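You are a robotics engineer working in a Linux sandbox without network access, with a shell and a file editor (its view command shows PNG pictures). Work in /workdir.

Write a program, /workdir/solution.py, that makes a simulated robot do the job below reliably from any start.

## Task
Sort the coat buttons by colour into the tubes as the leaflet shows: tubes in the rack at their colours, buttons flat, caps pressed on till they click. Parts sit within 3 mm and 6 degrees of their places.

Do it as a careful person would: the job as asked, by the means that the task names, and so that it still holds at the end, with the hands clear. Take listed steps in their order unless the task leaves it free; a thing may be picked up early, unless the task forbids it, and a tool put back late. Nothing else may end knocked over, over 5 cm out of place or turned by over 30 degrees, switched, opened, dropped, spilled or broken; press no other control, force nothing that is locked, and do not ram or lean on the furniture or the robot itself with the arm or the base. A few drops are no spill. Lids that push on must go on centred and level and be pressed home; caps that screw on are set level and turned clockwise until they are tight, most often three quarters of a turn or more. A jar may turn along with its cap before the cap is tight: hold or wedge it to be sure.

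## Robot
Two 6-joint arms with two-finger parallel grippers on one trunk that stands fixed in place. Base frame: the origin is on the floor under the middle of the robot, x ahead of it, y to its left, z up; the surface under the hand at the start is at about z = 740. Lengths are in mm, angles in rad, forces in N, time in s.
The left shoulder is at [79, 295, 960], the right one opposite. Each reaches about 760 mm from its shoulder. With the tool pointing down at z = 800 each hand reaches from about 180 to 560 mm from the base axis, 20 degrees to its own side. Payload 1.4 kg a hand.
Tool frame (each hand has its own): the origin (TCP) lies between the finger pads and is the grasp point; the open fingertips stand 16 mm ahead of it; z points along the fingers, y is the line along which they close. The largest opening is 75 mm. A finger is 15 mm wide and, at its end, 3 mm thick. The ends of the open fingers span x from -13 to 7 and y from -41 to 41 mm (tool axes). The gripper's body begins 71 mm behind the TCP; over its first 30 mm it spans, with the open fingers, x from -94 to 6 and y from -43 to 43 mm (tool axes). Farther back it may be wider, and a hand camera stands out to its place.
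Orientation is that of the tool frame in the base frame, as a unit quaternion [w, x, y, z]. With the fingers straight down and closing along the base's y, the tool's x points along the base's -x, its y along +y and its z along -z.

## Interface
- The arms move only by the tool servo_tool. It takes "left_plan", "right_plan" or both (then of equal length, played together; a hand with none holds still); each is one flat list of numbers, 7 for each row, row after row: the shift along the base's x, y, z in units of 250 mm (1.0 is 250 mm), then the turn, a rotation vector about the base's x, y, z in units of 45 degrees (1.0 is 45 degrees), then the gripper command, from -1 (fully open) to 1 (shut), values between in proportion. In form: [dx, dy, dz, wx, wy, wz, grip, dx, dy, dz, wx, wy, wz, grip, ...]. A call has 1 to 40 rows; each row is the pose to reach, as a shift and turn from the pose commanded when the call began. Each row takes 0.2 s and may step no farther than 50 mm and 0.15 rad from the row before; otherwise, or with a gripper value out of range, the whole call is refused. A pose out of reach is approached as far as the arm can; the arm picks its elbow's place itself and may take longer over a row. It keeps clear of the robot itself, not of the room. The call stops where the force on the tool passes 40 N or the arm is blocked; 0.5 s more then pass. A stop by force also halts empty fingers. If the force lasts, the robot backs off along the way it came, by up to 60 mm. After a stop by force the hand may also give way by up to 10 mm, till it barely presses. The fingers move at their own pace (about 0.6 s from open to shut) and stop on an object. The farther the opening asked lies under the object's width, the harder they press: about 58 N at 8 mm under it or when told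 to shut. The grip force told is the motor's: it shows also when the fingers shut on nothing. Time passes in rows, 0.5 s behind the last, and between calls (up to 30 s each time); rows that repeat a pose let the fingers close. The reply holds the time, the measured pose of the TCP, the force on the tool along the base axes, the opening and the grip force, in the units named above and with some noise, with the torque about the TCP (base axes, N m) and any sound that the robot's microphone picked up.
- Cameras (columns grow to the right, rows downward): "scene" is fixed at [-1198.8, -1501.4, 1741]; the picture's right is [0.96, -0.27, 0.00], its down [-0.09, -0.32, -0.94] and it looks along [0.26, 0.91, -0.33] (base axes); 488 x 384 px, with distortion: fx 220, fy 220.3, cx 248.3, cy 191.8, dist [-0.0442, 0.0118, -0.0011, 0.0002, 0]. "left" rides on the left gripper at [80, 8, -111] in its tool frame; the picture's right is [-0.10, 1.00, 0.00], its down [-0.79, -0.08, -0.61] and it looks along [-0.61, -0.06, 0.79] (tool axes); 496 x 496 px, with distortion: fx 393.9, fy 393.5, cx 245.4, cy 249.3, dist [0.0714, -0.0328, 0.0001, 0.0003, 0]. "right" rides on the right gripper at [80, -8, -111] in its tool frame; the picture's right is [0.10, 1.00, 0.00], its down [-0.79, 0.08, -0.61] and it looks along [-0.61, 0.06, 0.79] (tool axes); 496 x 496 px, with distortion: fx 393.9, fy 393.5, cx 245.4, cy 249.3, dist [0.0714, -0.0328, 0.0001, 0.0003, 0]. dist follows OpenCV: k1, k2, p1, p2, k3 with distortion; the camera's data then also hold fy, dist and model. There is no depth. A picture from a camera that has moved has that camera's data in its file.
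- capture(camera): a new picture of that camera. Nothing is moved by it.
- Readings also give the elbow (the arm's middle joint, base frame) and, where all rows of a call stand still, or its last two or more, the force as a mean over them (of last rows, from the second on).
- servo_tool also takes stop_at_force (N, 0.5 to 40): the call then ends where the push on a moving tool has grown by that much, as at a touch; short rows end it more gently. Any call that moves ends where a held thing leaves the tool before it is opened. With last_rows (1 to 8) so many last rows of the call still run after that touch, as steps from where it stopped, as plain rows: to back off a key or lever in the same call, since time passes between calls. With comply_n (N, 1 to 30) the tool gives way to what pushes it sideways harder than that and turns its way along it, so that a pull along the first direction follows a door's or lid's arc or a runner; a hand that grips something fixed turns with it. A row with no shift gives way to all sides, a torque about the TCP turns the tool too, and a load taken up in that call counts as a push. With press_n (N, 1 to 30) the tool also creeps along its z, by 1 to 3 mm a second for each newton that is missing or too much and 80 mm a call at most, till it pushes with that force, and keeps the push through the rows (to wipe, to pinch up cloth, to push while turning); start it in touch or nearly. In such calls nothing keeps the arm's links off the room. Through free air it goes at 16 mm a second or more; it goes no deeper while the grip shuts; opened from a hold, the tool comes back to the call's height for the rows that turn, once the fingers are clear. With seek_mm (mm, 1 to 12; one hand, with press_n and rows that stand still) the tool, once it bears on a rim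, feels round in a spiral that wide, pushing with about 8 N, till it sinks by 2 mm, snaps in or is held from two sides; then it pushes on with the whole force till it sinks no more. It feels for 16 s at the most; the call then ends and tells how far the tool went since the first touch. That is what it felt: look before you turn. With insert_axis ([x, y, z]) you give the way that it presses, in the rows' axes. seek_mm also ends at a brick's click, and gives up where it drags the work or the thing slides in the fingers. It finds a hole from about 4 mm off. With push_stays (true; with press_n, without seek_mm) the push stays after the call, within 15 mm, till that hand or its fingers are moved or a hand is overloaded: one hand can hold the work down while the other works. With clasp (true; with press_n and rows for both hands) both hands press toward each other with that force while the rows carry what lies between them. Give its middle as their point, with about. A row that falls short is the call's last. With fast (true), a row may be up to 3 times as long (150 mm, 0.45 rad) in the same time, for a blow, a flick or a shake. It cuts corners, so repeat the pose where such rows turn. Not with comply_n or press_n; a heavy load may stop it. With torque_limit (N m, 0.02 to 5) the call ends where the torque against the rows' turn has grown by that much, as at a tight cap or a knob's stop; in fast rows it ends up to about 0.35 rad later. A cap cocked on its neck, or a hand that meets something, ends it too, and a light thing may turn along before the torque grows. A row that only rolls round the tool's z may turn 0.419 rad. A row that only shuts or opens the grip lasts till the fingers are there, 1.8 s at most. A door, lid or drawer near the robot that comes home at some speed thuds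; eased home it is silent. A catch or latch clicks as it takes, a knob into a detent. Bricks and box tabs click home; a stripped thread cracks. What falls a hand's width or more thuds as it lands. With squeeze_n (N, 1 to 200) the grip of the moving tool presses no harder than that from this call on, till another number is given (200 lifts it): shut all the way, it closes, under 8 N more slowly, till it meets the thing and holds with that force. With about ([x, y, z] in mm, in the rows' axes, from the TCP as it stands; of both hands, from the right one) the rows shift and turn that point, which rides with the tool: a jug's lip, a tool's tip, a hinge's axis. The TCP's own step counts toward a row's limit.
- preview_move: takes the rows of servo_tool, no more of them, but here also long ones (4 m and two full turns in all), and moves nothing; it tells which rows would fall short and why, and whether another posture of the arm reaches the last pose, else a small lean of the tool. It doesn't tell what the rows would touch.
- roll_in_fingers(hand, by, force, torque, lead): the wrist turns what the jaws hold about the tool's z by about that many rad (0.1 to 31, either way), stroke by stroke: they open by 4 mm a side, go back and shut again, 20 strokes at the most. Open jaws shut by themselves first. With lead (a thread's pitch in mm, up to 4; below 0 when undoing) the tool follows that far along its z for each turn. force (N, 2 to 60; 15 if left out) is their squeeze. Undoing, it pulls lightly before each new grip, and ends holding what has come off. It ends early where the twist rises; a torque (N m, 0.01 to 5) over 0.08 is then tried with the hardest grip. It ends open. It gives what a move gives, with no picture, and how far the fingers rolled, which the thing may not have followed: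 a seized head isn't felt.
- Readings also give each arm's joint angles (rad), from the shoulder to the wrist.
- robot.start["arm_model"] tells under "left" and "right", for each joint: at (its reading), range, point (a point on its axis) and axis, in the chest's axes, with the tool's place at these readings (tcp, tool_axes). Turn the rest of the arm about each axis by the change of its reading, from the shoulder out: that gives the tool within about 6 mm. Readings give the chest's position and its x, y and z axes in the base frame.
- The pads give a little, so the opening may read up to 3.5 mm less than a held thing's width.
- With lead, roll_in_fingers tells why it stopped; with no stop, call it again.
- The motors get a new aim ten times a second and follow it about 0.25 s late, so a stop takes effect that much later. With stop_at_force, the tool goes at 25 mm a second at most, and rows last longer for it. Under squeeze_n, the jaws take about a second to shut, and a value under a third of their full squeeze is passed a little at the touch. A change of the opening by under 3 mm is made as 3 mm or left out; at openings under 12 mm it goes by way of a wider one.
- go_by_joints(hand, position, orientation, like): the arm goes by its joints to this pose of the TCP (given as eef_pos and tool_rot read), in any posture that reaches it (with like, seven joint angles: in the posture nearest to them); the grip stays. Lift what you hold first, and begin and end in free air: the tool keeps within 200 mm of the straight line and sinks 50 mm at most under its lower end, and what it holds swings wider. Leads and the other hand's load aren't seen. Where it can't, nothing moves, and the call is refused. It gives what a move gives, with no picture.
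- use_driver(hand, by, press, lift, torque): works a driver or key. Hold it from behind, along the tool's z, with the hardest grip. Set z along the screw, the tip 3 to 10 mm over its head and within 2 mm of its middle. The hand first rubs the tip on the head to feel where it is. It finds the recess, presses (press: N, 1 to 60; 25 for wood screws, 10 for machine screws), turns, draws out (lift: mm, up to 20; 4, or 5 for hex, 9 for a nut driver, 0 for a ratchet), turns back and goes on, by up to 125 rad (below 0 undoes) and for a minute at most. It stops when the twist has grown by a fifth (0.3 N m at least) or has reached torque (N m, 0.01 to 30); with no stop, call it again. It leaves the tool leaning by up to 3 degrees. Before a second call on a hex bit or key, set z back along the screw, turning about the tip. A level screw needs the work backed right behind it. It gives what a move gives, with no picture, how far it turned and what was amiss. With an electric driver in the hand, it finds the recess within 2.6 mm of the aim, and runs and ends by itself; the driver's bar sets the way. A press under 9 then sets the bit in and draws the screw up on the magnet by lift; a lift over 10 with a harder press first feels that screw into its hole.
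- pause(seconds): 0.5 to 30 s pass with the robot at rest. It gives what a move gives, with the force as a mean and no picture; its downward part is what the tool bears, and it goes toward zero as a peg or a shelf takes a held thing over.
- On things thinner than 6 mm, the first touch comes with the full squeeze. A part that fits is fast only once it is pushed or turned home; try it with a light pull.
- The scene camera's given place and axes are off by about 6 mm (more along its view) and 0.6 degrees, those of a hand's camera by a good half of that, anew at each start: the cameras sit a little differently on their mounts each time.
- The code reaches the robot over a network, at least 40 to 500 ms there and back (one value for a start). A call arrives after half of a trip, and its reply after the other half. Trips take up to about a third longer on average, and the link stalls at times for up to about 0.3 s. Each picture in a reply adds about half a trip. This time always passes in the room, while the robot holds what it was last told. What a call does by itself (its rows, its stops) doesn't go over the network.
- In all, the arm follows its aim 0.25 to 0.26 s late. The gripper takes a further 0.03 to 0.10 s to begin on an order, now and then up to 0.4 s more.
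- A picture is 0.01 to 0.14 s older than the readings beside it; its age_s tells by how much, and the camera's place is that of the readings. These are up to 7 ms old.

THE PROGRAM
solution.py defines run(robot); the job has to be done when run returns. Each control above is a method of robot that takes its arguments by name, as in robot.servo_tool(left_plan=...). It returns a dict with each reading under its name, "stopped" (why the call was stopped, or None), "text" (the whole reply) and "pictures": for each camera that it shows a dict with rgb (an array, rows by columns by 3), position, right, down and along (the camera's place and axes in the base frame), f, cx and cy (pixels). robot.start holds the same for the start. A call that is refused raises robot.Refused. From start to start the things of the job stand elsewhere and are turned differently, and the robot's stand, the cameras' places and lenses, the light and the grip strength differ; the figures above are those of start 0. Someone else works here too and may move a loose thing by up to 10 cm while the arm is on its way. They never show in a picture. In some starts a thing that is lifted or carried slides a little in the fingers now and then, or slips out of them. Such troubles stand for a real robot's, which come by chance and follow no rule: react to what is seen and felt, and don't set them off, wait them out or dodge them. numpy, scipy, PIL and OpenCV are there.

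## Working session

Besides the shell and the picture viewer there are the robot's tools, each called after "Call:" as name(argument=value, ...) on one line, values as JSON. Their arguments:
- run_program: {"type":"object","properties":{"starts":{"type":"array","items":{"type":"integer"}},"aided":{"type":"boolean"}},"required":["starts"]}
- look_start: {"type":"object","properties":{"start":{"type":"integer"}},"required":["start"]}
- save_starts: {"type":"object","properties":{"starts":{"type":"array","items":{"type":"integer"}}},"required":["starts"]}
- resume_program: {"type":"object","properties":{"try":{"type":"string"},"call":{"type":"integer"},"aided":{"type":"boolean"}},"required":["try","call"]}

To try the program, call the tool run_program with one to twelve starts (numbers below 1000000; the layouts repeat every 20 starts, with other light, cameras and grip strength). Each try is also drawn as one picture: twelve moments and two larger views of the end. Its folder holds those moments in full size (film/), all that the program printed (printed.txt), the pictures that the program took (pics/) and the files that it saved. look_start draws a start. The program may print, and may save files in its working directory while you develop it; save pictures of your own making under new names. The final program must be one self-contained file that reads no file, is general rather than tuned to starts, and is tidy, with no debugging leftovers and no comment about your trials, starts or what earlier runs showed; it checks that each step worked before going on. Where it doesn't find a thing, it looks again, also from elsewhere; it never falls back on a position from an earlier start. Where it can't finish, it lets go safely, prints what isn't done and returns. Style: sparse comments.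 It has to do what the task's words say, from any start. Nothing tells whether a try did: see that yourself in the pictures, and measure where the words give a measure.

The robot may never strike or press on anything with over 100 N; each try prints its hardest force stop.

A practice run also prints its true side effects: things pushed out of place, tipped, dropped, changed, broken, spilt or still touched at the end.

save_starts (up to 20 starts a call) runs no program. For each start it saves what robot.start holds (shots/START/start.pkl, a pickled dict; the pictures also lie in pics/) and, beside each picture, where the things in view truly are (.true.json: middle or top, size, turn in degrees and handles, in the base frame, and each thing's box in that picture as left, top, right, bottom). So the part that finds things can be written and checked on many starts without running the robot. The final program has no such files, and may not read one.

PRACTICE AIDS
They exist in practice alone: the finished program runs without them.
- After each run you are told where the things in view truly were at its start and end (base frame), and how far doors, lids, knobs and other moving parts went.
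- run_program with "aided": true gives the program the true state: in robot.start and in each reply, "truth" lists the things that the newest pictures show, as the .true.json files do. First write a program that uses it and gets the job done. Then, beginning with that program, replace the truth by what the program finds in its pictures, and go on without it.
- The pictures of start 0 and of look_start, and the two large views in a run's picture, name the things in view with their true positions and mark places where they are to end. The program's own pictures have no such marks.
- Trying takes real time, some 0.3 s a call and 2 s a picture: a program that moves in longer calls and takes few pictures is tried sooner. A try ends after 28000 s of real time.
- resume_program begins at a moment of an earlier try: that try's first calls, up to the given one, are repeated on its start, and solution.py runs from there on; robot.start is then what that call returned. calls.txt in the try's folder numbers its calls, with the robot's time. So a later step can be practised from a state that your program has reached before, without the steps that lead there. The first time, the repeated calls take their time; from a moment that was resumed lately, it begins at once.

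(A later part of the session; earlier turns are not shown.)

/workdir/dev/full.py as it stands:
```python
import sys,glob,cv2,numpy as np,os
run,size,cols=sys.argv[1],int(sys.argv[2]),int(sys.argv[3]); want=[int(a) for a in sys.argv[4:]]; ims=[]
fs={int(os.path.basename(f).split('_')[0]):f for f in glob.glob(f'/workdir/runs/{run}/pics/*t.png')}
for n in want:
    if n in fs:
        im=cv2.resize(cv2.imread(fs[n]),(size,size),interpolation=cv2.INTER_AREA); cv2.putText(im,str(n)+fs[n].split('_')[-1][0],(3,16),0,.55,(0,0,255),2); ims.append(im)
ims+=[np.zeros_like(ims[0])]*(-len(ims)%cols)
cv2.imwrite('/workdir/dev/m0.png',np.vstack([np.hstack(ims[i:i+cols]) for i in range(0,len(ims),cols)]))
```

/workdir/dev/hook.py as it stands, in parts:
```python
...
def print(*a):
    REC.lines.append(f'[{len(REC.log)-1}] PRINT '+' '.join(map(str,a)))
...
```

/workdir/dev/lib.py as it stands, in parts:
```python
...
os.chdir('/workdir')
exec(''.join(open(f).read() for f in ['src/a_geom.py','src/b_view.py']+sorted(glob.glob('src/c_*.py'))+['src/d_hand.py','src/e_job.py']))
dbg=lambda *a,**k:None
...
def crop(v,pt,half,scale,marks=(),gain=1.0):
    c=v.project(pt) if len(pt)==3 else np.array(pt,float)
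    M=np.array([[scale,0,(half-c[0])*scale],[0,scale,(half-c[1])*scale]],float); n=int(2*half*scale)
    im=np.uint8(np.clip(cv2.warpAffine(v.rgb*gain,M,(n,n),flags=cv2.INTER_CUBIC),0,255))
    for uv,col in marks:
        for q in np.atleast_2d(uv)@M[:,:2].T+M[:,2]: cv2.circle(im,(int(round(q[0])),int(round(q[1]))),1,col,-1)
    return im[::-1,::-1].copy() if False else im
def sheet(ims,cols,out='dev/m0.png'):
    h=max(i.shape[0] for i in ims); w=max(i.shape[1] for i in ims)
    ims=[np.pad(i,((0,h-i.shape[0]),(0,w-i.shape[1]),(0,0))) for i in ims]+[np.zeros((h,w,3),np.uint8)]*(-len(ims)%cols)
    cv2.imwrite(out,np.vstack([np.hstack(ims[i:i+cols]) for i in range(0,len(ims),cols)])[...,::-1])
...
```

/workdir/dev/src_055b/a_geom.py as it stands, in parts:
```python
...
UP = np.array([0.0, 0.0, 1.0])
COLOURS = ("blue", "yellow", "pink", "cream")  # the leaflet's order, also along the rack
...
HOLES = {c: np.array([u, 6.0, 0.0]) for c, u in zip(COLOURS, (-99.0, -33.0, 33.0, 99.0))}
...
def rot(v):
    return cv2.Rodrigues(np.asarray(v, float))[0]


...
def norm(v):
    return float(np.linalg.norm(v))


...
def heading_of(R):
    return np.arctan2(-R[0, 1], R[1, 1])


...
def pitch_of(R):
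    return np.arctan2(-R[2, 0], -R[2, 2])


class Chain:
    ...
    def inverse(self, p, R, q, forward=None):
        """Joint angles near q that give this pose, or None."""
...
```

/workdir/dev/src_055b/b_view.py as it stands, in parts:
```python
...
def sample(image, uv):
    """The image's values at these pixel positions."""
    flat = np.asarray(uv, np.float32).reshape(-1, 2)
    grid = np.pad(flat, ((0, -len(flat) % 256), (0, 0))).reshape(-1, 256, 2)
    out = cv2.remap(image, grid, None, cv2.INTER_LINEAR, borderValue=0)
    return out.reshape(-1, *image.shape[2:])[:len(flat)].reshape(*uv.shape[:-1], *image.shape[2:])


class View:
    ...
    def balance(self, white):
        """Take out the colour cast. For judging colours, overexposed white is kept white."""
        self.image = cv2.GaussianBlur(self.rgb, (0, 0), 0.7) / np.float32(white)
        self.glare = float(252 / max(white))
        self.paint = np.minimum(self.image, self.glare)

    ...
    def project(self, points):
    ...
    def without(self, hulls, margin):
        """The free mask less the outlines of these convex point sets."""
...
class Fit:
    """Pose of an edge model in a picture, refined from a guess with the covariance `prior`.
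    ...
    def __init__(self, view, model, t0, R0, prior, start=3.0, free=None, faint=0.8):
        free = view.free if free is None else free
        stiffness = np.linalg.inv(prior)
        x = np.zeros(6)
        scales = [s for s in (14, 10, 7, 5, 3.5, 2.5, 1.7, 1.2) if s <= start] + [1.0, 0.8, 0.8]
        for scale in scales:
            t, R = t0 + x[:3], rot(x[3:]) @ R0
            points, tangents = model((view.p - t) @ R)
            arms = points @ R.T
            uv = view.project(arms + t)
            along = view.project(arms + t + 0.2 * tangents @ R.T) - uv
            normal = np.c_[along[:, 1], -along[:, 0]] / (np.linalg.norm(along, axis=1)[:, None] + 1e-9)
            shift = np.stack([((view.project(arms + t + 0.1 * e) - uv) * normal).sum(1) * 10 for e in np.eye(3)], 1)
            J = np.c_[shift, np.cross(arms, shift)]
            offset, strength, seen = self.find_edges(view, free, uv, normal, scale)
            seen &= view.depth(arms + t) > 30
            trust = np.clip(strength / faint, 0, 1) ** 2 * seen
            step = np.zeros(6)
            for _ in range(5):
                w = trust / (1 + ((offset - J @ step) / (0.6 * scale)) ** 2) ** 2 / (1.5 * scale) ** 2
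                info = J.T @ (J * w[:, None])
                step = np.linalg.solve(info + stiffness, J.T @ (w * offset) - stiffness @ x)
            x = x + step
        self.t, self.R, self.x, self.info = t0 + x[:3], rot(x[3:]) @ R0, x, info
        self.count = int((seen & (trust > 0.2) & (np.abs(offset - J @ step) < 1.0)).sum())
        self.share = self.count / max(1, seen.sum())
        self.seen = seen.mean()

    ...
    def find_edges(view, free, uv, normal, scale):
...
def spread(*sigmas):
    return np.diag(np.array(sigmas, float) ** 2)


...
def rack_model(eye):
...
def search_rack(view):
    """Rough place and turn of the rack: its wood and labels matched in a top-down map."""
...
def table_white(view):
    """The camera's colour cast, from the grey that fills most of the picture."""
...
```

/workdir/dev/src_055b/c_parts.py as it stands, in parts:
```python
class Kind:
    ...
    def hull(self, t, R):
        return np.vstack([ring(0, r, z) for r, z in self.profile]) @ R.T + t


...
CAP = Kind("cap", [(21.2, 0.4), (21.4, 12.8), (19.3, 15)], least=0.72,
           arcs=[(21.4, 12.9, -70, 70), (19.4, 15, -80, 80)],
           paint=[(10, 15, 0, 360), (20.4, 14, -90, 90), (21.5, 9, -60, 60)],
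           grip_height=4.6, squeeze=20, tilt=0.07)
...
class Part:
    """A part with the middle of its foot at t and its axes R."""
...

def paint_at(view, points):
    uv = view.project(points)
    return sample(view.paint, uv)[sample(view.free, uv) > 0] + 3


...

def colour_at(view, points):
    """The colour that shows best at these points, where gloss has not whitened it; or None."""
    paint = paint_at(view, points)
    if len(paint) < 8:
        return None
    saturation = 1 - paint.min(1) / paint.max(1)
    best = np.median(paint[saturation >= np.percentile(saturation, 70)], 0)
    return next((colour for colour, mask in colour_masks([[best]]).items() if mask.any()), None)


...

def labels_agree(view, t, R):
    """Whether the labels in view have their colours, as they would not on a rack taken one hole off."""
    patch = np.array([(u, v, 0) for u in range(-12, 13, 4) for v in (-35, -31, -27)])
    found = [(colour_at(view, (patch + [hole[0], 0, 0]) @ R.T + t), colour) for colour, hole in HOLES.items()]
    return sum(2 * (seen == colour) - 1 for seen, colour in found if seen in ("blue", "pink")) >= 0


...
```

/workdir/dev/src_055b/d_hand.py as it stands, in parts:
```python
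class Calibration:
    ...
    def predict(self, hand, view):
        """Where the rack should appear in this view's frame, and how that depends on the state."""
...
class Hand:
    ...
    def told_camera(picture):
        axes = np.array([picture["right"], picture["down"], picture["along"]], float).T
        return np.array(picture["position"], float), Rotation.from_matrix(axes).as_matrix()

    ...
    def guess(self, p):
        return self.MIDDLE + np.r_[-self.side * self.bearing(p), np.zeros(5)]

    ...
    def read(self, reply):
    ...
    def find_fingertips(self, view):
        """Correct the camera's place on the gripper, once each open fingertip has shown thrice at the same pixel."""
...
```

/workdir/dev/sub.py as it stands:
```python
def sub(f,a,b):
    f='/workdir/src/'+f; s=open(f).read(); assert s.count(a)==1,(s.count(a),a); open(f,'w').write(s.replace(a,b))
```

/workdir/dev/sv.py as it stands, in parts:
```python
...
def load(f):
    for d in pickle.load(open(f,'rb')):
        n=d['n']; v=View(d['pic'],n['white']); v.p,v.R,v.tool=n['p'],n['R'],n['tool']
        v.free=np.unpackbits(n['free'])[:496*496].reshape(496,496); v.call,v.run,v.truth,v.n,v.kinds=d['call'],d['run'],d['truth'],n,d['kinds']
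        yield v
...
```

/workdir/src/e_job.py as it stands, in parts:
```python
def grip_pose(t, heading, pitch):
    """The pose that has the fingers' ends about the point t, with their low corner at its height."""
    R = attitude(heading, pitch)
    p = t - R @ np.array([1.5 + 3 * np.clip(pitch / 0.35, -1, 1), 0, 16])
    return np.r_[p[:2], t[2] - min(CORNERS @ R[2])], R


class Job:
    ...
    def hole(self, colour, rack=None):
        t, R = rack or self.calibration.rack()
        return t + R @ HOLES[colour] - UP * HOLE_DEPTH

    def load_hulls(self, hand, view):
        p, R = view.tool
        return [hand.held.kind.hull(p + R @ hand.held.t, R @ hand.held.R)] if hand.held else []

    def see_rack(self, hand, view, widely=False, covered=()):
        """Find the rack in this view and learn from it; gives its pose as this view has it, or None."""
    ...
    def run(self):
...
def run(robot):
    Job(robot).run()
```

```bash
cd /workdir && grep -n "#dbg" src/*.py && cat dev/hook.py && ls -la runs/*/log.pkl | awk '{print $5/1e6, $9}' | tail -70; df -h /workdir | tail -1
```

```text
src/c_parts.py:173:        dbg('cand', kind=kind.name, share=fit.share, seen=fit.seen, t=fit.t, colour=colour, dist=norm(view.p - fit.t))  #dbg
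src/c_parts.py:219:            dbg('print', text=f'  fallen? {fit.t} share {fit.share:.2f} seen {fit.seen:.2f}')  #dbg
src/c_parts.py:244:    dbg('print', text=f'  holes {score:.2f}') if score < 0.2 else None  #dbg
src/d_hand.py:151:        dbg('print', text='    preview ' + reply['text'][:150]) if 'fall short' in reply['text'] else None  #dbg
src/d_hand.py:167:        self.force = np.array(reply[self.name + "_contact_force"], float)  #dbg
src/d_hand.py:177:                dbg('print', text='OUT ' + str([v for k, v in self.reply.items() if 'out of reach' in k]))  #dbg
src/d_hand.py:291:        dbg('view', hand=self, view=view)  #dbg
src/d_hand.py:315:            dbg('print', text=f'mount {shift @ R} miss {miss[0]:.2f} n {[len(a) for a in self.tip_pixels]}')  #dbg
src/e_job.py:58:                    dbg('print', text='  rack nudged')  #dbg
src/e_job.py:59:        dbg('rack', count=fit.count, share=fit.share, dt=fit.t - t, dr=np.degrees(rotvec(fit.R @ R.T)))  #dbg
src/e_job.py:133:            dbg('slip', hand=hand)  #dbg
src/e_job.py:181:        path = []  #dbg
src/e_job.py:184:            path.append((norm(miss[:2]), miss[2], hand.bearing_down()))  #dbg
src/e_job.py:189:        dbg('path', name='down', path=path)  #dbg
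src/e_job.py:198:            before = hand.miss(p, R)  #dbg
src/e_job.py:200:            dbg('print', text=f'  rest {before @ rot(UP * heading_of(R))} {hand.miss(p, R) @ rot(UP * heading_of(R))}')  #dbg
src/e_job.py:208:        path = []  #dbg
src/e_job.py:213:            path.append((*(miss @ rot(UP * heading_of(R))), hand.bearing_down()))  #dbg
src/e_job.py:221:        dbg('path', name='sink', path=path)  #dbg
src/e_job.py:262:        dbg('print', text='loose ' + ', '.join(f'{p.colour[:2]}{p.kind.name[0]}{p.sightings} {p.t[0]:.0f} {p.t[1]:.0f}' for p in self.loose if p.kind in kinds))  #dbg
src/e_job.py:272:                    dbg('print', text=f'  stray {part} {part.t} {apart}')  #dbg
src/e_job.py:305:            dbg('spots', spots=spots)  #dbg
src/e_job.py:386:            dbg('print', text=f'  fallen share {fit.share:.2f} yaw {np.degrees(yaw_of(fit.R)):.0f}')  #dbg
src/e_job.py:390:            dbg('print', text=f'  cocked share {fit.share:.2f} lean {np.degrees(np.arccos(fit.R[2, 2])):.0f}')  #dbg
src/e_job.py:395:        dbg('print', text=f'  see {part} ' + (f'{colour} {t - part.t} z {t[2]:.1f}' if colour else 'GONE'))  #dbg
src/e_job.py:410:        dbg('print', text=f'  floor {floor - part.t[2]:.1f}')  #dbg
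src/e_job.py:427:        dbg('print', text=f'  lies x {x:.1f} z {z:.1f} clearance {clearance:.1f}')  #dbg
src/e_job.py:438:            dbg('print', text=f'  grip miss {hand.miss(p, R) @ rot(UP * heading)} width {hand.width}')  #dbg
src/e_job.py:453:        dbg('print', text=f'pick {part} {hand.name} pitch {np.degrees(pitch):.0f} swing {heading - hand.bearing(part.t):.1f}')  #dbg
src/e_job.py:484:                dbg('print', text=f'relay {np.degrees(pitch):.0f} {spot}')  #dbg
src/e_job.py:491:                dbg('print', text=f'no plan {part} {part.t}')  #dbg
src/e_job.py:511:        dbg('print', text=f'  held {(held.t - hand.gripped) @ held.R}')  #dbg
src/e_job.py:525:        dbg('print', text=f'  held {((best.t - p) @ R - hand.gripped) @ held.R} tilt {np.degrees(best.x[3:] @ R)[1]:.1f} share {best.share:.2f} seen {best.seen:.2f} w {hand.width}')  #dbg
src/e_job.py:529:            dbg('print', text=f'  wide {((moved.t - p) @ R - hand.gripped) @ held.R} tilt {np.degrees(rotvec(R.T @ moved.R @ held.R.T))} share {moved.share:.2f} n {best.count} {moved.count}')  #dbg
src/e_job.py:553:            dbg('print', text=f'  tube {fit.x[:3] @ rot(UP * heading_of(view.tool[1]))} tilt {np.degrees(fit.x[3:5])} share {fit.share:.2f} seen {fit.seen:.2f}') if fit.share < 0.75 or norm(fit.x[:2]) > 1 else None  #dbg
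src/e_job.py:555:        dbg('aim', rel=view.tool[0] + view.tool[1] @ hand.held.t - mouth, heading=heading_of(view.tool[1]), pitch=pitch_of(view.tool[1]), kind=hand.held.kind.name, colour=colour, hole=self.hole(colour), truth=REC.truth)  #dbg
src/e_job.py:556:        dbg('print', text=f'  aim off {(view.tool[0] + view.tool[1] @ hand.held.t - mouth) @ rot(UP * heading_of(view.tool[1]))}')  #dbg
src/e_job.py:598:            dbg('print', text='  NOT IN')  #dbg
src/e_job.py:675:            dbg('print', text=f'stand up {tube.t} yaw {np.degrees(yaw_of(tube.R)):.0f} spot {spot}')  #dbg
src/e_job.py:709:                dbg('print', text=f'  check share {self.see_tube(hand, view, colour, rack).share:.2f}')  #dbg
src/e_job.py:710:                dbg('truth', near=self.hole(colour))  #dbg
src/e_job.py:715:                dbg('print', text=f'  lean {np.degrees(np.arccos(tube.R[2, 2])):.0f} share {tube.share:.2f} offset {offset}')  #dbg
src/e_job.py:739:                dbg('print', text=f'  count {before + 1} {np.array([old, new]) * 100} attempt {attempt}')  #dbg
src/e_job.py:740:                dbg('truth', near=self.hole(colour))  #dbg
src/e_job.py:767:            dbg('print', text=f'  stir {hand.miss(p, R) @ rot(UP * heading_of(R))} touch {hand.touch():.1f}')  #dbg
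src/e_job.py:796:        dbg('print', text=f'  cap {fit.x[:3]} tilt {np.degrees(fit.x[3:5])} share {fit.share:.2f}')  #dbg
src/e_job.py:800:        dbg('print', text=f'  cocked share {fit.share:.2f} lean {np.degrees(np.arccos(fit.R[2, 2])):.0f} {fit.t - seat}')  #dbg
src/e_job.py:828:        dbg('print', text=f'press {colour} {hand.name} pitch {np.degrees(pitch_of(R)):.0f}')  #dbg
src/e_job.py:846:            dbg('print', text=f'    {newtons} {ahead:.1f} {aside:.1f} {_:.1f} F {hand.force @ rot(UP * heading_of(R))}')  #dbg


import pickle as _pickle, os as _os
class _Rec:
    def __init__(s,robot):
        s._r=robot; s.start=robot.start; s.Refused=robot.Refused; s.log=[('start',{},robot.start)]; s.notes=[]; s.truth=robot.start.get('truth'); s.t=0; s.lines=[]; s.pics=0
    def __getattr__(s,name):
        f=getattr(s._r,name)
        def g(**kw):
            o=f(**kw); s.log.append((name,kw,o)); s.truth=o.get('truth',s.truth); s.t=o.get('t',s.t)
            if o.get('stopped'): s.lines.append(f'[{len(s.log)-1}] STOP {o["stopped"]}')
            for l in o['text'].split('\n'):
                if l.startswith('heard'): s.lines.append(f'[{len(s.log)-1}] HEARD {l}')
            return o
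        return g
    def note(s,**kw): kw['call']=len(s.log)-1; s.notes.append(kw)
    def save(s):
        _pickle.dump((s.log,s.notes),open('log.pkl','wb')); open('dbg.txt','w').write('\n'.join(s.lines)+'\n')
def dbg(what,**kw):
    out=lambda t:REC.lines.append(f'[{len(REC.log)-1}] {t}')
    if what=='print': out(kw['text'])
    elif what=='view':
        h,v=kw['hand'],kw['view']
        REC.note(tag='view',p=v.p,R=v.R,tool=v.tool,hand=h.name,w=h.width,white=h.white,free=np.packbits(v.free),rack=h.calibration.rack(),q=v.q,play=v.play,
                 held=h.held and (h.held.kind.name,h.held.colour,h.held.t.copy(),h.held.R.copy()))
    elif what=='path':
        P=np.array(kw['path']); REC.note(tag='path',**kw)
        if kw['name']=='sink': out('    sink '+' '.join(f'{r[2]:.1f}' for r in P)+f' | xy {P[-1,:2]} worst {np.abs(P[P[:,2]<1][:,:2]).max(0,initial=0)} N {P[-1,3]:.1f}')
        elif len(P)>9 or P[:,1].min()<-4 or P[:,2].max()>4.5: out(f'    down n {len(P)} low {P[:,1].min():.1f} end {P[-1]} maxN {P[:,2].max():.1f}')
    elif what=='slip': out(f"SLIP at {kw['hand'].pose()[0]}")
    elif what=='truth':
        out('  TRUTH '+'; '.join(f"{t['name'].split()[-1]} {' '.join(str(int(c)) for c in t['centre'])} t{t['tilt']}" for t in (REC.truth or []) if norm(np.array(t['centre'])[:2]-kw['near'][:2])<32 and 'rack' not in t['name']))
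    else:
        REC.note(tag=what,**kw)
        if what=='rack' and (kw['share']<.85 or norm(kw['dt'])>2.5): out(f"  rack n {kw['count']} share {kw['share']:.2f} dt {kw['dt']} dr {kw['dr']}")
_run=run; _print=print
def print(*a):
    REC.lines.append(f'[{len(REC.log)-1}] PRINT '+' '.join(map(str,a)))
def run(robot):
    global REC
    REC=_Rec(robot); np.set_printoptions(suppress=True,precision=1,linewidth=200,floatmode='fixed')
    try: _run(REC)
    finally: REC.save()
114.465 runs/026_start29/log.pkl
131.142 runs/027_start23/log.pkl
111.212 runs/027_start27/log.pkl
102.039 runs/027_start29/log.pkl
150.32 runs/027_start30/log.pkl
124.213 runs/027_start31/log.pkl
144.88 runs/027_start34/log.pkl
113.768 runs/027_start35/log.pkl
34.1007 runs/027_start36/log.pkl
130.144 runs/028_start29/log.pkl
156.709 runs/028_start30/log.pkl
154.356 runs/028_start34/log.pkl
136.842 runs/028_start36/log.pkl
148.301 runs/028_start37/log.pkl
361.498 runs/028_start38/log.pkl
188.661 runs/029_start23/log.pkl
204.297 runs/029_start28/log.pkl
47.9673 runs/030_start23/log.pkl
75.0975 runs/030_start25/log.pkl
52.8926 runs/030_start28/log.pkl
194.45 runs/031_start23/log.pkl
132.025 runs/031_start25/log.pkl
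213.634 runs/031_start28/log.pkl
183.845 runs/032_start23/log.pkl
202.449 runs/032_start28/log.pkl
176.279 runs/033_start33/log.pkl
171.837 runs/033_start38/log.pkl
146.565 runs/033_start39/log.pkl
140.784 runs/033_start45/log.pkl
152.716 runs/033_start52/log.pkl
158.16 runs/033_start56/log.pkl
160.5 runs/034_start40/log.pkl
149.971 runs/034_start41/log.pkl
25.3559 runs/034_start42/log.pkl
147.124 runs/034_start46/log.pkl
176.596 runs/034_start50/log.pkl
153.203 runs/034_start53/log.pkl
164.747 runs/034_start57/log.pkl
154.166 runs/034_start58/log.pkl
12.6288 runs/039_start58/log.pkl
11.8445 runs/040_start33/log.pkl
11.0791 runs/041_start27/log.pkl
228.314 runs/042_start100/log.pkl
165.535 runs/042_start122/log.pkl
290.572 runs/042_start124/log.pkl
145.903 runs/042_start163/log.pkl
153.502 runs/042_start166/log.pkl
129.936 runs/042_start167/log.pkl
167.02 runs/042_start42/log.pkl
156.217 runs/042_start57/log.pkl
162.721 runs/043_start100/log.pkl
147.462 runs/043_start124/log.pkl
236.652 runs/043_start126/log.pkl
152.375 runs/043_start152/log.pkl
154.297 runs/043_start158/log.pkl
140.272 runs/043_start167/log.pkl
141.841 runs/043_start61/log.pkl
143.739 runs/043_start69/log.pkl
71.6811 runs/044_start126/log.pkl
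22.8241 runs/045_start126/log.pkl
12.6148 runs/049_start519/log.pkl
588.967 runs/050_start1/log.pkl
1160.19 runs/050_start2/log.pkl
1041.15 runs/050_start7/log.pkl
47.8939 runs/051_start1/log.pkl
78.4033 runs/051_start2/log.pkl
47.9503 runs/051_start7/log.pkl
118.697 runs/052_start7/log.pkl
58.9168 runs/053_start7/log.pkl
65.6576 runs/054_start7/log.pkl
/dev/vda        252G   28G   54G  34% /
```

```bash
cd /workdir && cat > dev/replay.py <<'E'
exec(open('dev/lib.py').read())
class Fake:
    Refused=ValueError
    def capture(self,camera): return dict(pictures={camera:self.pic})
def piclist(run,name):
    return sorted((int(os.path.basename(f).split('_')[0]),f) for f in glob.glob(f'runs/{run}/pics/*_{name}.png'))[1:]
def look(job,hand,f,width=75):
    d=json.load(open(f[:-4]+'.json')); d['rgb']=cv2.imread(f)[...,::-1]; job.robot.pic=d; hand.width=width
    eye,axes=hand.told_camera(d); R=axes@hand.told_mount[1].T; p=eye-R@hand.told_mount[0]
    if hand.chain.inverse(p,R,hand.q) is None: hand.q=hand.guess(p)
    return hand.look()
def calibrated(run,verbose=False):
    r=Fake(); r.start=pickle.load(open(f'shots/{run.split("start")[-1]}/start.pkl','rb')); job=Job(r)
    for hand in job.hands:
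        L=piclist(run,hand.name); i=0
        while not hand.mount_shift.any() and i<12:
            v=look(job,hand,L[i][1]); hand.tints.append(table_white(v)); hand.white=np.median(hand.tints,0); v.balance(hand.white); hand.find_fingertips(v); i+=1
        v=look(job,hand,L[i][1]); hand.tints.append(table_white(v)); hand.white=np.median(hand.tints,0); i+=1
        while not job.see_rack(hand,look(job,hand,L[i][1]),widely=True): i+=1
        for n,f in L[i+1:i+5]:
            ok=job.see_rack(hand,look(job,hand,f))
            if verbose: print(hand.name,n,ok is not None,job.calibration.x[-3:])
        hand.calibrated=True
    return job
def hold(hand,kind,v):
    R=v.tool[1]; p,R0=grip_pose(UP*kind.grip_height,heading_of(R),pitch_of(R)); t=-p@R0*[1,0,1]
    hand.held=Part(kind,'blue',t,R0.T@rot(UP*heading_of(R)))
E
cat > dev/t521.py <<'E'
exec(open('dev/replay.py').read())
job=calibrated('055_start521',True); hand=job.hands[1]; job.in_rack={c:3 for c in COLOURS}
print(hand.white)
fs=dict(piclist('055_start521','right')); ims=[]
for n in (1200,1215,1228,1203,1206,1210,1233,1294):
    v=look(job,hand,fs[n],41); hold(hand,CAP,v) if n in (1200,1294) else None
    t,R,H=job.calibration.predict(hand,v)
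    hidden=job.load_hulls(hand,v)+[CAP.hull(job.hole(c,(t,R))+UP*z,R) for c in COLOURS for z in (12,25)]
    prior=H@job.calibration.P@H.T+spread(1.5,1.5,1,0.006,0.006,0.008); free=v.without(hidden,3)
    fit=Fit(v,rack_model,t,R,prior,start=10,free=free)
    print(n,fit.count,round(fit.share,2),fit.x,labels_agree(v,fit.t,fit.R),'search',search_rack(v))
    P=rack_model((v.p-fit.t)@fit.R)[0]@fit.R.T+fit.t; uv=v.project(P); ok=sample(free,uv)>0
    ims.append(crop(v,(248,248),248,0.8,[(uv[ok][::2],(255,0,0))]))
sheet(ims,4)
E
python3 dev/t521.py
```

```text
left 20 True [371.5  105.03   1.17]
left 23 True [371.03 105.47   1.16]
left 25 True [371.16 105.47   1.16]
left 29 True [371.01 105.5    1.16]
right 78 False [369.25 102.85   1.16]
right 80 False [369.25 102.85   1.16]
right 83 True [369.13 102.78   1.16]
right 85 True [369.58 103.58   1.16]
[1. 1. 1.]
1200 100 0.48 [-2.89  0.71  0.27 -0.   -0.    0.  ] True search (0.1693526417868478, array([364., 103., 764.]), np.float64(1.1344640137963142))
1215 76 0.37 [-2.06  0.58  0.6  -0.   -0.    0.  ] True search (0.06830352238246373, array([286., -74., 764.]), np.float64(1.1344640137963142))
1228 108 0.5 [-2.5   1.48  0.21 -0.   -0.    0.  ] True search (0.16573658261980329, array([364., 103., 764.]), np.float64(1.1344640137963142))
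1203 57 0.16 [-0.06 -1.19 -1.04 -0.    0.   -0.  ] True search (0.05906248773847308, array([589.,  61., 764.]), np.float64(0.0))
1206 121 0.75 [ 1.29 -1.24 -1.23 -0.    0.    0.  ] False search (0.15750002452305384, array([586., 130., 764.]), np.float64(1.6580627893946132))
1210 266 0.87 [ 1.87 -2.04 -0.91 -0.   -0.    0.  ] True search (0.5361830357142857, array([370., 100., 764.]), np.float64(1.1344640137963142))
1233 108 0.68 [-0.02  0.58  0.18 -0.    0.    0.  ] False search (0.24488839285714287, array([583.,  37., 764.]), np.float64(4.71238898038469))
1294 94 0.44 [-2.51  0.87  0.11 -0.    0.    0.  ] False search (0.07453123160770961, array([286., -74., 764.]), np.float64(1.1344640137963142))
```

View /workdir/dev/m0.png

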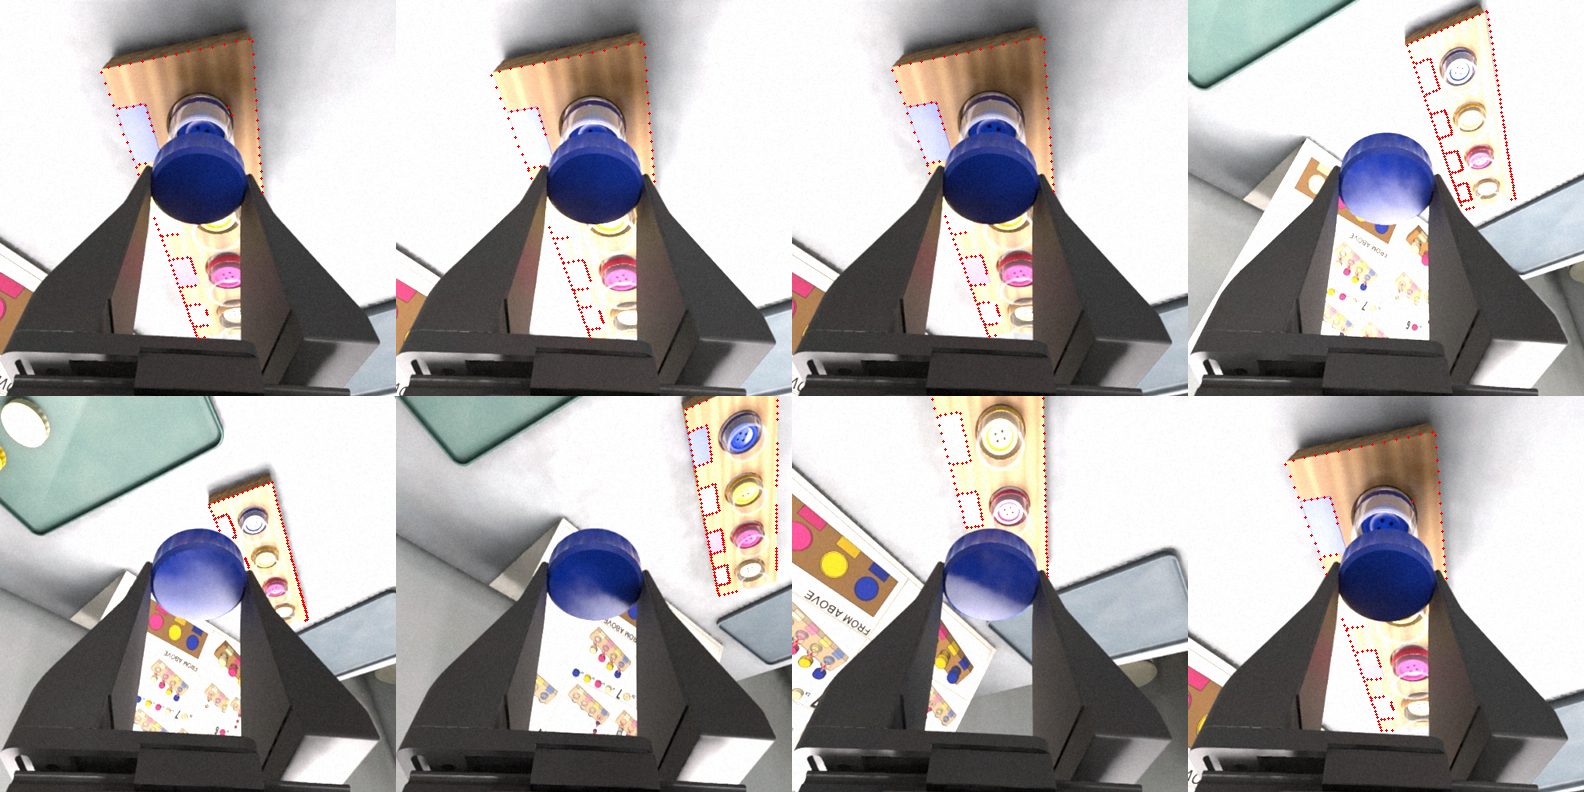

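```bash
cd /workdir && python3 dev/full.py 055_start521 266 6 34 36 39 41 44 46 49 51 54 56 59 61 64 66 70 73 75 78 80 83 85 88 91 95 && cp dev/m0.png dev/m1.png && python3 dev/t521.py >/dev/null
```

```text
(no output)
```

View /workdir/dev/m1.png

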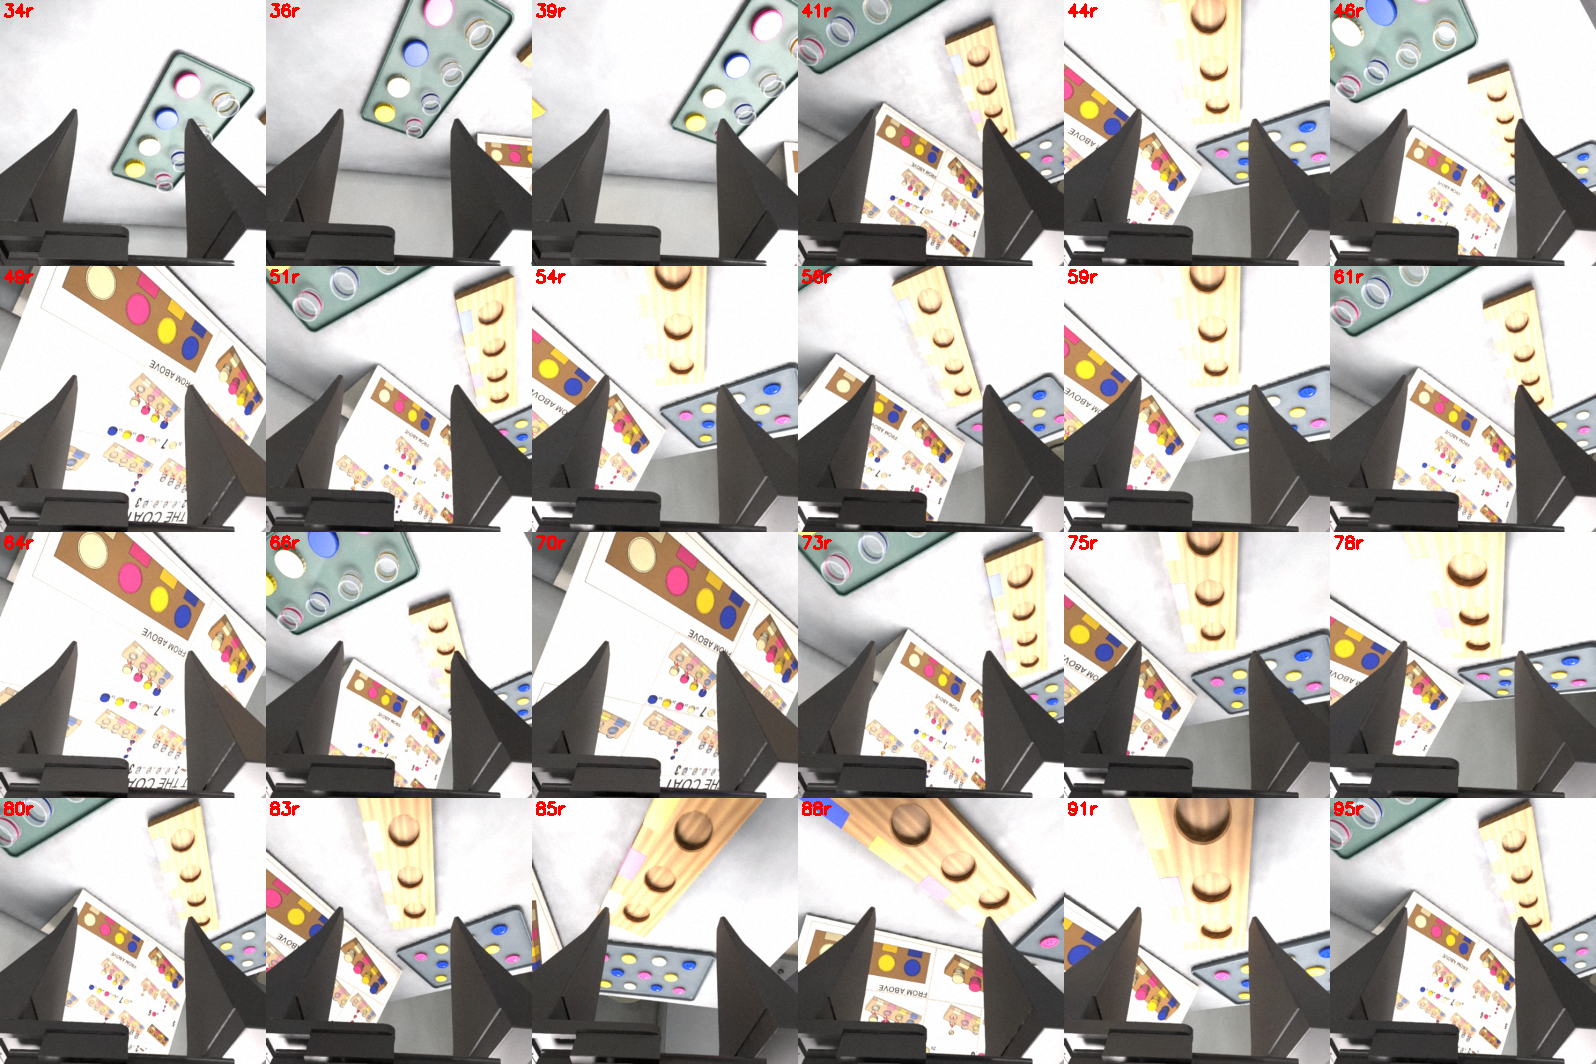

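```bash
cd /workdir && cat >> dev/t521.py <<'E'
for n in (1206,1233,1294):
    v=look(job,hand,fs[n],41); t,R,H=job.calibration.predict(hand,v)
    patch = np.array([(u, w, 0) for u in range(-12, 13, 4) for w in (-35, -31, -27)])
    print(n,[(colour_at(v, (patch + [hole[0], 0, 0]) @ R.T + t), colour) for colour, hole in HOLES.items()])
    v.free=v.without(job.load_hulls(hand,v),3)
    print(n,[(colour_at(v, (patch + [hole[0], 0, 0]) @ R.T + t), colour) for colour, hole in HOLES.items()])
E
python3 dev/t521.py | tail -6; python3 dev/visits.py 055 76 520 522 523 524 525 526 527 528 529
```

```text
1206 [(None, 'blue'), ('blue', 'yellow'), (None, 'pink'), (None, 'cream')]
1206 [(None, 'blue'), (None, 'yellow'), (None, 'pink'), (None, 'cream')]
1233 [(None, 'blue'), (None, 'yellow'), (None, 'pink'), ('blue', 'cream')]
1233 [(None, 'blue'), (None, 'yellow'), (None, 'pink'), (None, 'cream')]
1294 [(None, 'blue'), (None, 'yellow'), (None, 'pink'), (None, 'cream')]
1294 [(None, 'blue'), (None, 'yellow'), (None, 'pink'), (None, 'cream')]
520 20; 522 20; 523 20; 524 21; 525 20; 526 21; 527 20; 528 19; 529 20; 
```

View /workdir/dev/m0.png

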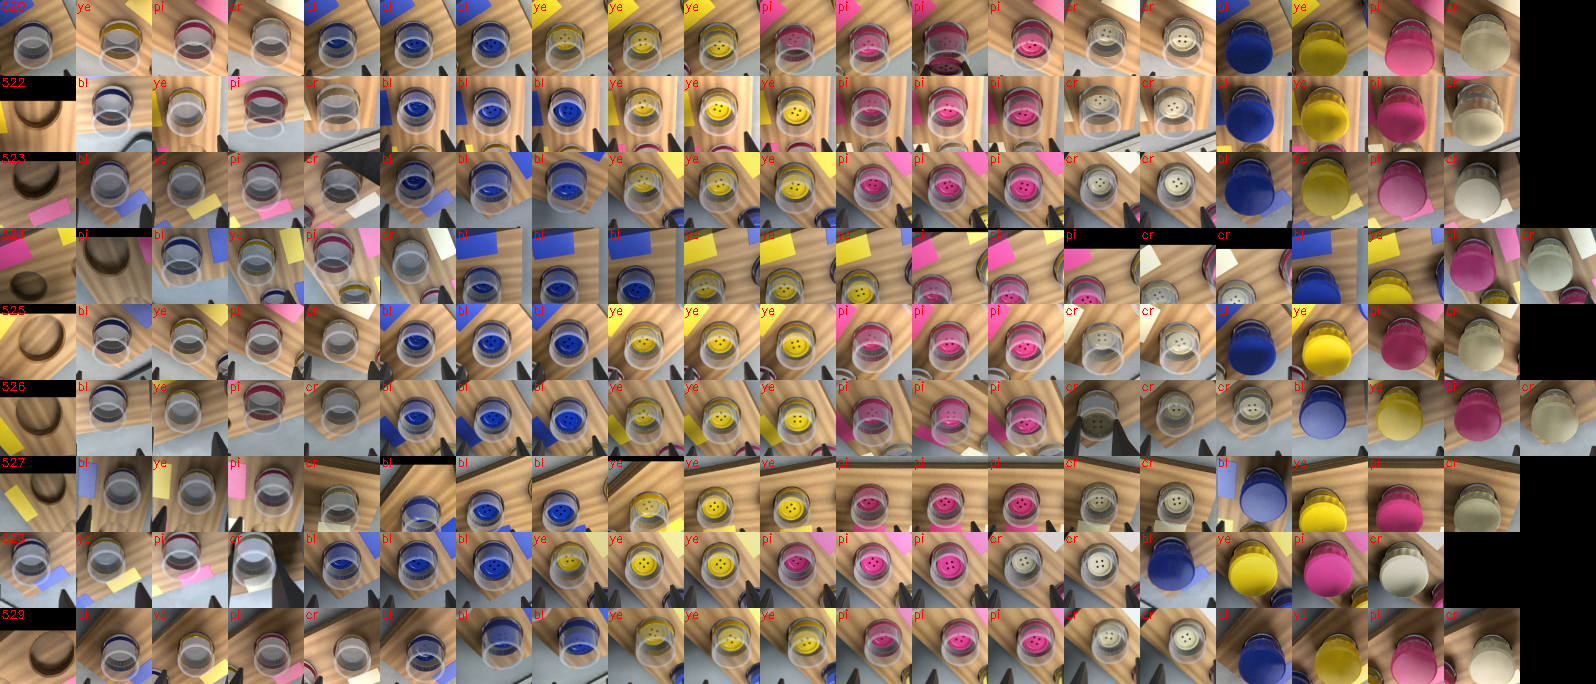

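```bash
cd /workdir && cat > dev/t_glare.py <<'E'
exec(open('dev/replay.py').read())
job=calibrated('055_start521'); hand=job.hands[1]; job.in_rack={c:3 for c in COLOURS}
fs=dict(piclist('055_start521','right')); rng=np.random.default_rng(0)
def shares(v,fit,free):
    P,T=rack_model((v.p-fit.t)@fit.R); arms=P@fit.R.T; uv=v.project(arms+fit.t); al=v.project(arms+fit.t+0.2*T@fit.R.T)-uv
    nr=np.c_[al[:,1],-al[:,0]]/np.linalg.norm(al,axis=1)[:,None]
    off,st,seen=Fit.find_edges(v,free,uv,nr,0.8); hit=seen&(st>0.36)&(abs(off)<1)
    lo=sample(v.rgb,uv).min(1)
    return [round(hit.sum()/max(1,(seen&(hit|(lo<th))).sum()),2) for th in (256,235,220,205)]
for n in (1200,1215,1228,1203,1206,1210,1218,1220,1233,1239,1241,1294,1355,1417,1480):
    v=look(job,hand,fs[n],41); hold(hand,CAP,v) if n in (1200,1294) else None
    t,R,H=job.calibration.predict(hand,v)
    def go(t,R):
        hidden=job.load_hulls(hand,v)+[CAP.hull(job.hole(c,(t,R))+UP*z,R) for c in COLOURS for z in (12,25)]
        prior=H@job.calibration.P@H.T+spread(1.5,1.5,1,0.006,0.006,0.008); free=v.without(hidden,3)
        f=Fit(v,rack_model,t,R,prior,start=10,free=free); g=Fit(v,rack_model,t,R,prior+spread(8,8,3,0.02,0.02,0.08),14,free)
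        return [(x,shares(v,x,free)) for x in (f,g)]
    (f,s),_=go(t,R); bad=[]
    for k in range(25):
        d=rng.normal(size=2); d*=rng.uniform(8,70)/norm(d)
        for x,sx in go(t+np.r_[d,0],rot(UP*rng.normal()*0.1)@R):
            if norm(job.hole('blue',(x.t,x.R))-job.hole('blue',(f.t,f.R)))>3 and x.count>=40: bad.append((sx,x.count,np.round((x.t-f.t)@f.R)))
    bad.sort(key=lambda b:-b[0][2])
    print(n,f.count,s,'| wrong:',bad[:2])
E
python3 dev/t_glare.py | sed 's/np.float64//g'
python3 - <<'E'
import glob,cv2,numpy as np
r=[]
for d in glob.glob('/workdir/shots/*'):
    s=[(cv2.imread(f'{d}/pics/000_{h}.png')[:300].min(2)>240).mean() for h in ('left','right')]
    r.append((max(s),d.split('/')[-1],np.round(s,2)))
print(len(r)); print([(b,list(c)) for a,b,c in sorted(r,key=lambda x:-x[0])[:16]])
E
```

```text
1200 100 [(0.47), (0.79), (0.92), (0.98)] | wrong: [([(0.42), (0.56), (0.75), (0.83)], 86, array([-5.,  0., -1.])), ([(0.43), (0.54), (0.69), (0.82)], 92, array([-60.,   0.,  -0.]))]
1215 76 [(0.37), (0.96), (0.99), (1.0)] | wrong: [([(0.33), (0.72), (0.76), (0.78)], 63, array([-4.,  0., -2.])), ([(0.29), (0.71), (0.76), (0.79)], 55, array([-66.,   0.,   0.]))]
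1228 108 [(0.51), (0.85), (0.93), (0.96)] | wrong: [([(0.41), (0.54), (0.68), (0.81)], 83, array([-4.,  0., -1.])), ([(0.27), (0.36), (0.45), (0.53)], 59, array([-15.,   0.,  -1.]))]
1203 57 [(0.16), (0.91), (0.98), (1.0)] | wrong: [([(0.16), (0.8), (0.87), (0.88)], 53, array([-12.,  -2.,   1.])), ([(0.14), (0.59), (0.74), (0.91)], 42, array([  0., -17.,  -0.]))]
1206 121 [(0.75), (0.98), (0.99), (1.0)] | wrong: [([(0.68), (0.86), (0.9), (0.92)], 95, array([24., -0.,  2.])), ([(0.64), (0.82), (0.88), (0.91)], 93, array([21., -0.,  2.]))]
1210 266 [(0.87), (0.92), (0.97), (0.99)] | wrong: [([(0.65), (0.69), (0.74), (0.81)], 181, array([-60.,   0.,  -1.])), ([(0.56), (0.63), (0.71), (0.82)], 167, array([-22.,  -0.,   0.]))]
1218 102 [(0.28), (0.5), (0.74), (0.99)] | wrong: [([(0.51), (0.94), (0.99), (0.99)], 169, array([-1., -4.,  2.])), ([(0.34), (0.65), (0.82), (0.93)], 97, array([ 6., -4.,  2.]))]
1220 123 [(0.75), (0.97), (1.0), (1.0)] | wrong: [([(0.61), (0.96), (0.96), (0.96)], 54, array([-3.,  0.,  5.])), ([(0.59), (0.79), (0.83), (0.93)], 100, array([-20.,  -0.,   4.]))]
1233 108 [(0.67), (0.92), (0.99), (1.0)] | wrong: [([(0.5), (0.73), (0.82), (0.97)], 75, array([-16.,   0.,   0.])), ([(0.5), (0.71), (0.81), (0.99)], 76, array([-17.,   0.,  -0.]))]
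1239 89 [(0.62), (0.96), (1.0), (1.0)] | wrong: [([(0.65), (0.93), (0.99), (1.0)], 113, array([-66.,   0.,  -0.])), ([(0.47), (0.83), (0.94), (1.0)], 72, array([10., -0.,  0.]))]
1241 93 [(0.44), (0.84), (0.97), (0.97)] | wrong: [([(0.43), (0.84), (0.95), (0.95)], 75, array([-35.,  -0.,   0.])), ([(0.44), (0.82), (0.94), (0.96)], 78, array([-38.,  -0.,   0.]))]
1294 96 [(0.44), (0.88), (0.98), (0.98)] | wrong: [([(0.46), (0.67), (0.8), (0.8)], 67, array([-4.,  0.,  0.])), ([(0.37), (0.64), (0.78), (0.84)], 98, array([-4.,  0., -0.]))]
1355 84 [(0.41), (0.89), (0.95), (0.95)] | wrong: [([(0.32), (0.54), (0.61), (0.68)], 62, array([-22.,   0.,  -1.])), ([(0.3), (0.38), (0.4), (0.46)], 64, array([ 2., 33., -1.]))]
1417 108 [(0.54), (0.73), (0.89), (0.96)] | wrong: [([(0.47), (0.54), (0.63), (0.74)], 92, array([-61.,   0.,   0.])), ([(0.34), (0.43), (0.54), (0.7)], 81, array([22.,  1., -0.]))]
1480 132 [(0.61), (0.85), (0.96), (1.0)] | wrong: [([(0.47), (0.61), (0.74), (0.8)], 83, array([-4.,  0., -1.])), ([(0.42), (0.54), (0.7), (0.79)], 104, array([-5.,  0.,  0.]))]
103
[('521', [np.float64(0.02), np.float64(0.55)]), ('42', [np.float64(0.0), np.float64(0.27)]), ('152', [np.float64(0.12), np.float64(0.02)]), ('163', [np.float64(0.01), np.float64(0.02)]), ('3', [np.float64(0.02), np.float64(0.0)]), ('124', [np.float64(0.02), np.float64(0.01)]), ('129', [np.float64(0.02), np.float64(0.0)]), ('133', [np.float64(0.02), np.float64(0.0)]), ('112', [np.float64(0.02), np.float64(0.0)]), ('122', [np.float64(0.02), np.float64(0.0)]), ('149', [np.float64(0.01), np.float64(0.02)]), ('162', [np.float64(0.02), np.float64(0.0)]), ('147', [np.float64(0.01), np.float64(0.0)]), ('153', [np.float64(0.01), np.float64(0.0)]), ('167', [np.float64(0.01), np.float64(0.01)]), ('128', [np.float64(0.01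), np.float64(0.01)])]
```

```bash
cd /workdir && python3 - <<'E'
exec(open('dev/sub.py').read())
sub('b_view.py','''        self.count = int((seen & (trust > 0.2) & (np.abs(offset - J @ step) < 1.0)).sum())
        self.share = self.count / max(1, seen.sum())
''','''        hits = seen & (trust > 0.2) & (np.abs(offset - J @ step) < 1.0)
        self.count = int(hits.sum())
        self.share = self.count / max(1, seen.sum())
        self.share_outside_glare = self.count / max(1, (hits | seen & (sample(view.rgb, uv).min(1) < 235)).sum())
''')
sub('c_parts.py','''def paint_at(view, points):
    uv = view.project(points)
    return sample(view.paint, uv)[sample(view.free, uv) > 0] + 3
''','''def paint_at(view, points, free=None):
    uv = view.project(points)
    return sample(view.paint, uv)[sample(view.free if free is None else free, uv) > 0] + 3
''')
sub('c_parts.py','''def colour_at(view, points):''','''def colour_at(view, points, free=None):''')
sub('c_parts.py','''    paint = paint_at(view, points)
    if len(paint) < 8:''','''    paint = paint_at(view, points, free)
    if len(paint) < 8:''')
sub('c_parts.py','''def labels_agree(view, t, R):''','''def labels_agree(view, t, R, free):''')
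sub('c_parts.py','''(patch + [hole[0], 0, 0]) @ R.T + t), colour)''','''(patch + [hole[0], 0, 0]) @ R.T + t, free), colour)''')
E
grep -n "def see_rack" -A 62 src/e_job.py; grep -n "def bring" -A 22 src/e_job.py
```

```text
39:    def see_rack(self, hand, view, widely=False, covered=()):
40-        """Find the rack in this view and learn from it; gives its pose as this view has it, or None."""
41-        t, R, H = self.calibration.predict(hand, view)
42-        hidden = self.load_hulls(hand, view)
43-        if widely:
44-            score, guess, yaw = search_rack(view)
45-            if score < 0.3:
46-                return None
47-            fit = fit_rack_widely(view, guess, yaw, view.without(hidden, 5))
48-        else:
49-            hidden += [CAP.hull(self.hole(c, (t, R)) + UP * z, R) for c in (*self.in_rack, *covered) for z in (12, 25)]
50-            prior = H @ self.calibration.P @ H.T + spread(1.5, 1.5, 1, 0.006, 0.006, 0.008)
51-            free = view.without(hidden, 3)
52-            fit = Fit(view, rack_model, t, R, prior, start=10, free=free)
53-            if fit.share < 0.8:
54-                nudged = Fit(view, rack_model, t, R, prior + spread(8, 8, 3, 0.02, 0.02, 0.08), 14, free)
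55-                if nudged.share > max(0.75, fit.share + 0.1):
56-                    fit = nudged
57-                    self.calibration.loosen_rack()
58-                    dbg('print', text='  rack nudged')  #dbg
59-        dbg('rack', count=fit.count, share=fit.share, dt=fit.t - t, dr=np.degrees(rotvec(fit.R @ R.T)))  #dbg
60-        if fit.count < 40 or fit.share < 0.65 or not labels_agree(view, fit.t, fit.R):
61-            return None
62-        if widely and not (self.calibration.P[-1, -1] < 0.5 and norm(fit.t - t) < 45 and not hand.calibrated):
63-            self.calibration.forget_rack(fit.t, yaw_of(fit.R))
64-        self.calibration.update(hand, view, fit)
65-        p, Q = view.p, view.R
66-        hand.place_view(view)
67-        return view.p + view.R @ Q.T @ (fit.t - p), view.R @ Q.T @ fit.R
68-
69-    def view_from(self, hand, target, distance, pitch, swing=0.0):
70-        for more in np.arange(0, 0.7, 0.06):
71-            p, R = hand.viewpoint(target, distance, pitch + more, swing)
72-            if hand.posture(p, R) is not None:
73-                self.travel(hand, p, R)
74-                return hand.look()
75-        return None
76-
77-    def look_over(self, hand, x, y, z, heading, pitch):
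78-        """A view from high up; y and the heading count toward the hand's own side."""
79-        p, R = np.array([x, hand.side * y, z], float), attitude(hand.side * heading, pitch)
80-        for _ in range(12):
81-            if hand.posture(p, R, elbow=0.3) is not None:
82-                break
83-            p = p - rot(UP * hand.bearing(p)) @ [6, 0, 6]
84-        self.travel(hand, p, R)
85-        view = hand.look()
86-        view.free = view.without(self.load_hulls(hand, view), 5)
87-        if not hand.calibrated:
88-            hand.tints.append(table_white(view))
89-            hand.white = np.median(hand.tints, 0)
90-            view.balance(hand.white)
91-        return view
92-
93-    def find_rack(self, hand):
94-        for x, y in ((335, 85), (270, 130), (400, 110), (300, 0)):
95-            view = self.look_over(hand, x, y, 1025, -0.66, 0.19)
96-            score, t, _ = search_rack(view)
97-            if score < 0.5 or not hand.calibrated:
98-                view = score > 0.2 and self.view_from(hand, t, 300, 0)
99-            if view and self.see_rack(hand, view, widely=True):
100-                return
101-        raise Trouble("the rack is not to be seen")
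559:    def bring(self, hand, colour):
560-        """Carry the load to just above its place; gives the mouth's middle and the attitude that has the load level."""
561-        for _ in range(4):
562-            top, pitch = self.hole(colour) + UP * TUBE.height, self.level_pitch(hand)
563-            self.lift(hand)
564-            heading = self.heading_to(hand, top - UP * 14 * (hand.held.kind is TUBE), pitch, elbow=0.4)
565-            if heading is None:
566-                raise Trouble(f"the {hand.held} can't be set down level as it is held")
567-            R = attitude(heading, pitch)
568-            self.travel(hand, top + UP * 25 - R @ hand.held.t, R)
569-            mouth = self.aim(hand, colour)
570-            if mouth is not None and abs(self.level_pitch(hand) - pitch) < hand.held.kind.tilt:
571-                self.come_down(hand, mouth + UP * 8 - R @ hand.held.t, R, within=2.0, height=3.0)
572-                mouth = self.aim(hand, colour)
573-            if mouth is None:
574-                self.find_rack(hand)
575-            elif abs(self.level_pitch(hand) - pitch) < hand.held.kind.tilt:
576-                return mouth, R
577-        raise Trouble(f"the place for the {hand.held} is not to be seen")
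578-
579-    def fit_in(self, hand, colour, depth, least, within):
580-        """Lower the load into or over its place, until a picture shows it at least so deep and so near the middle."""
581-        mouth = None
```

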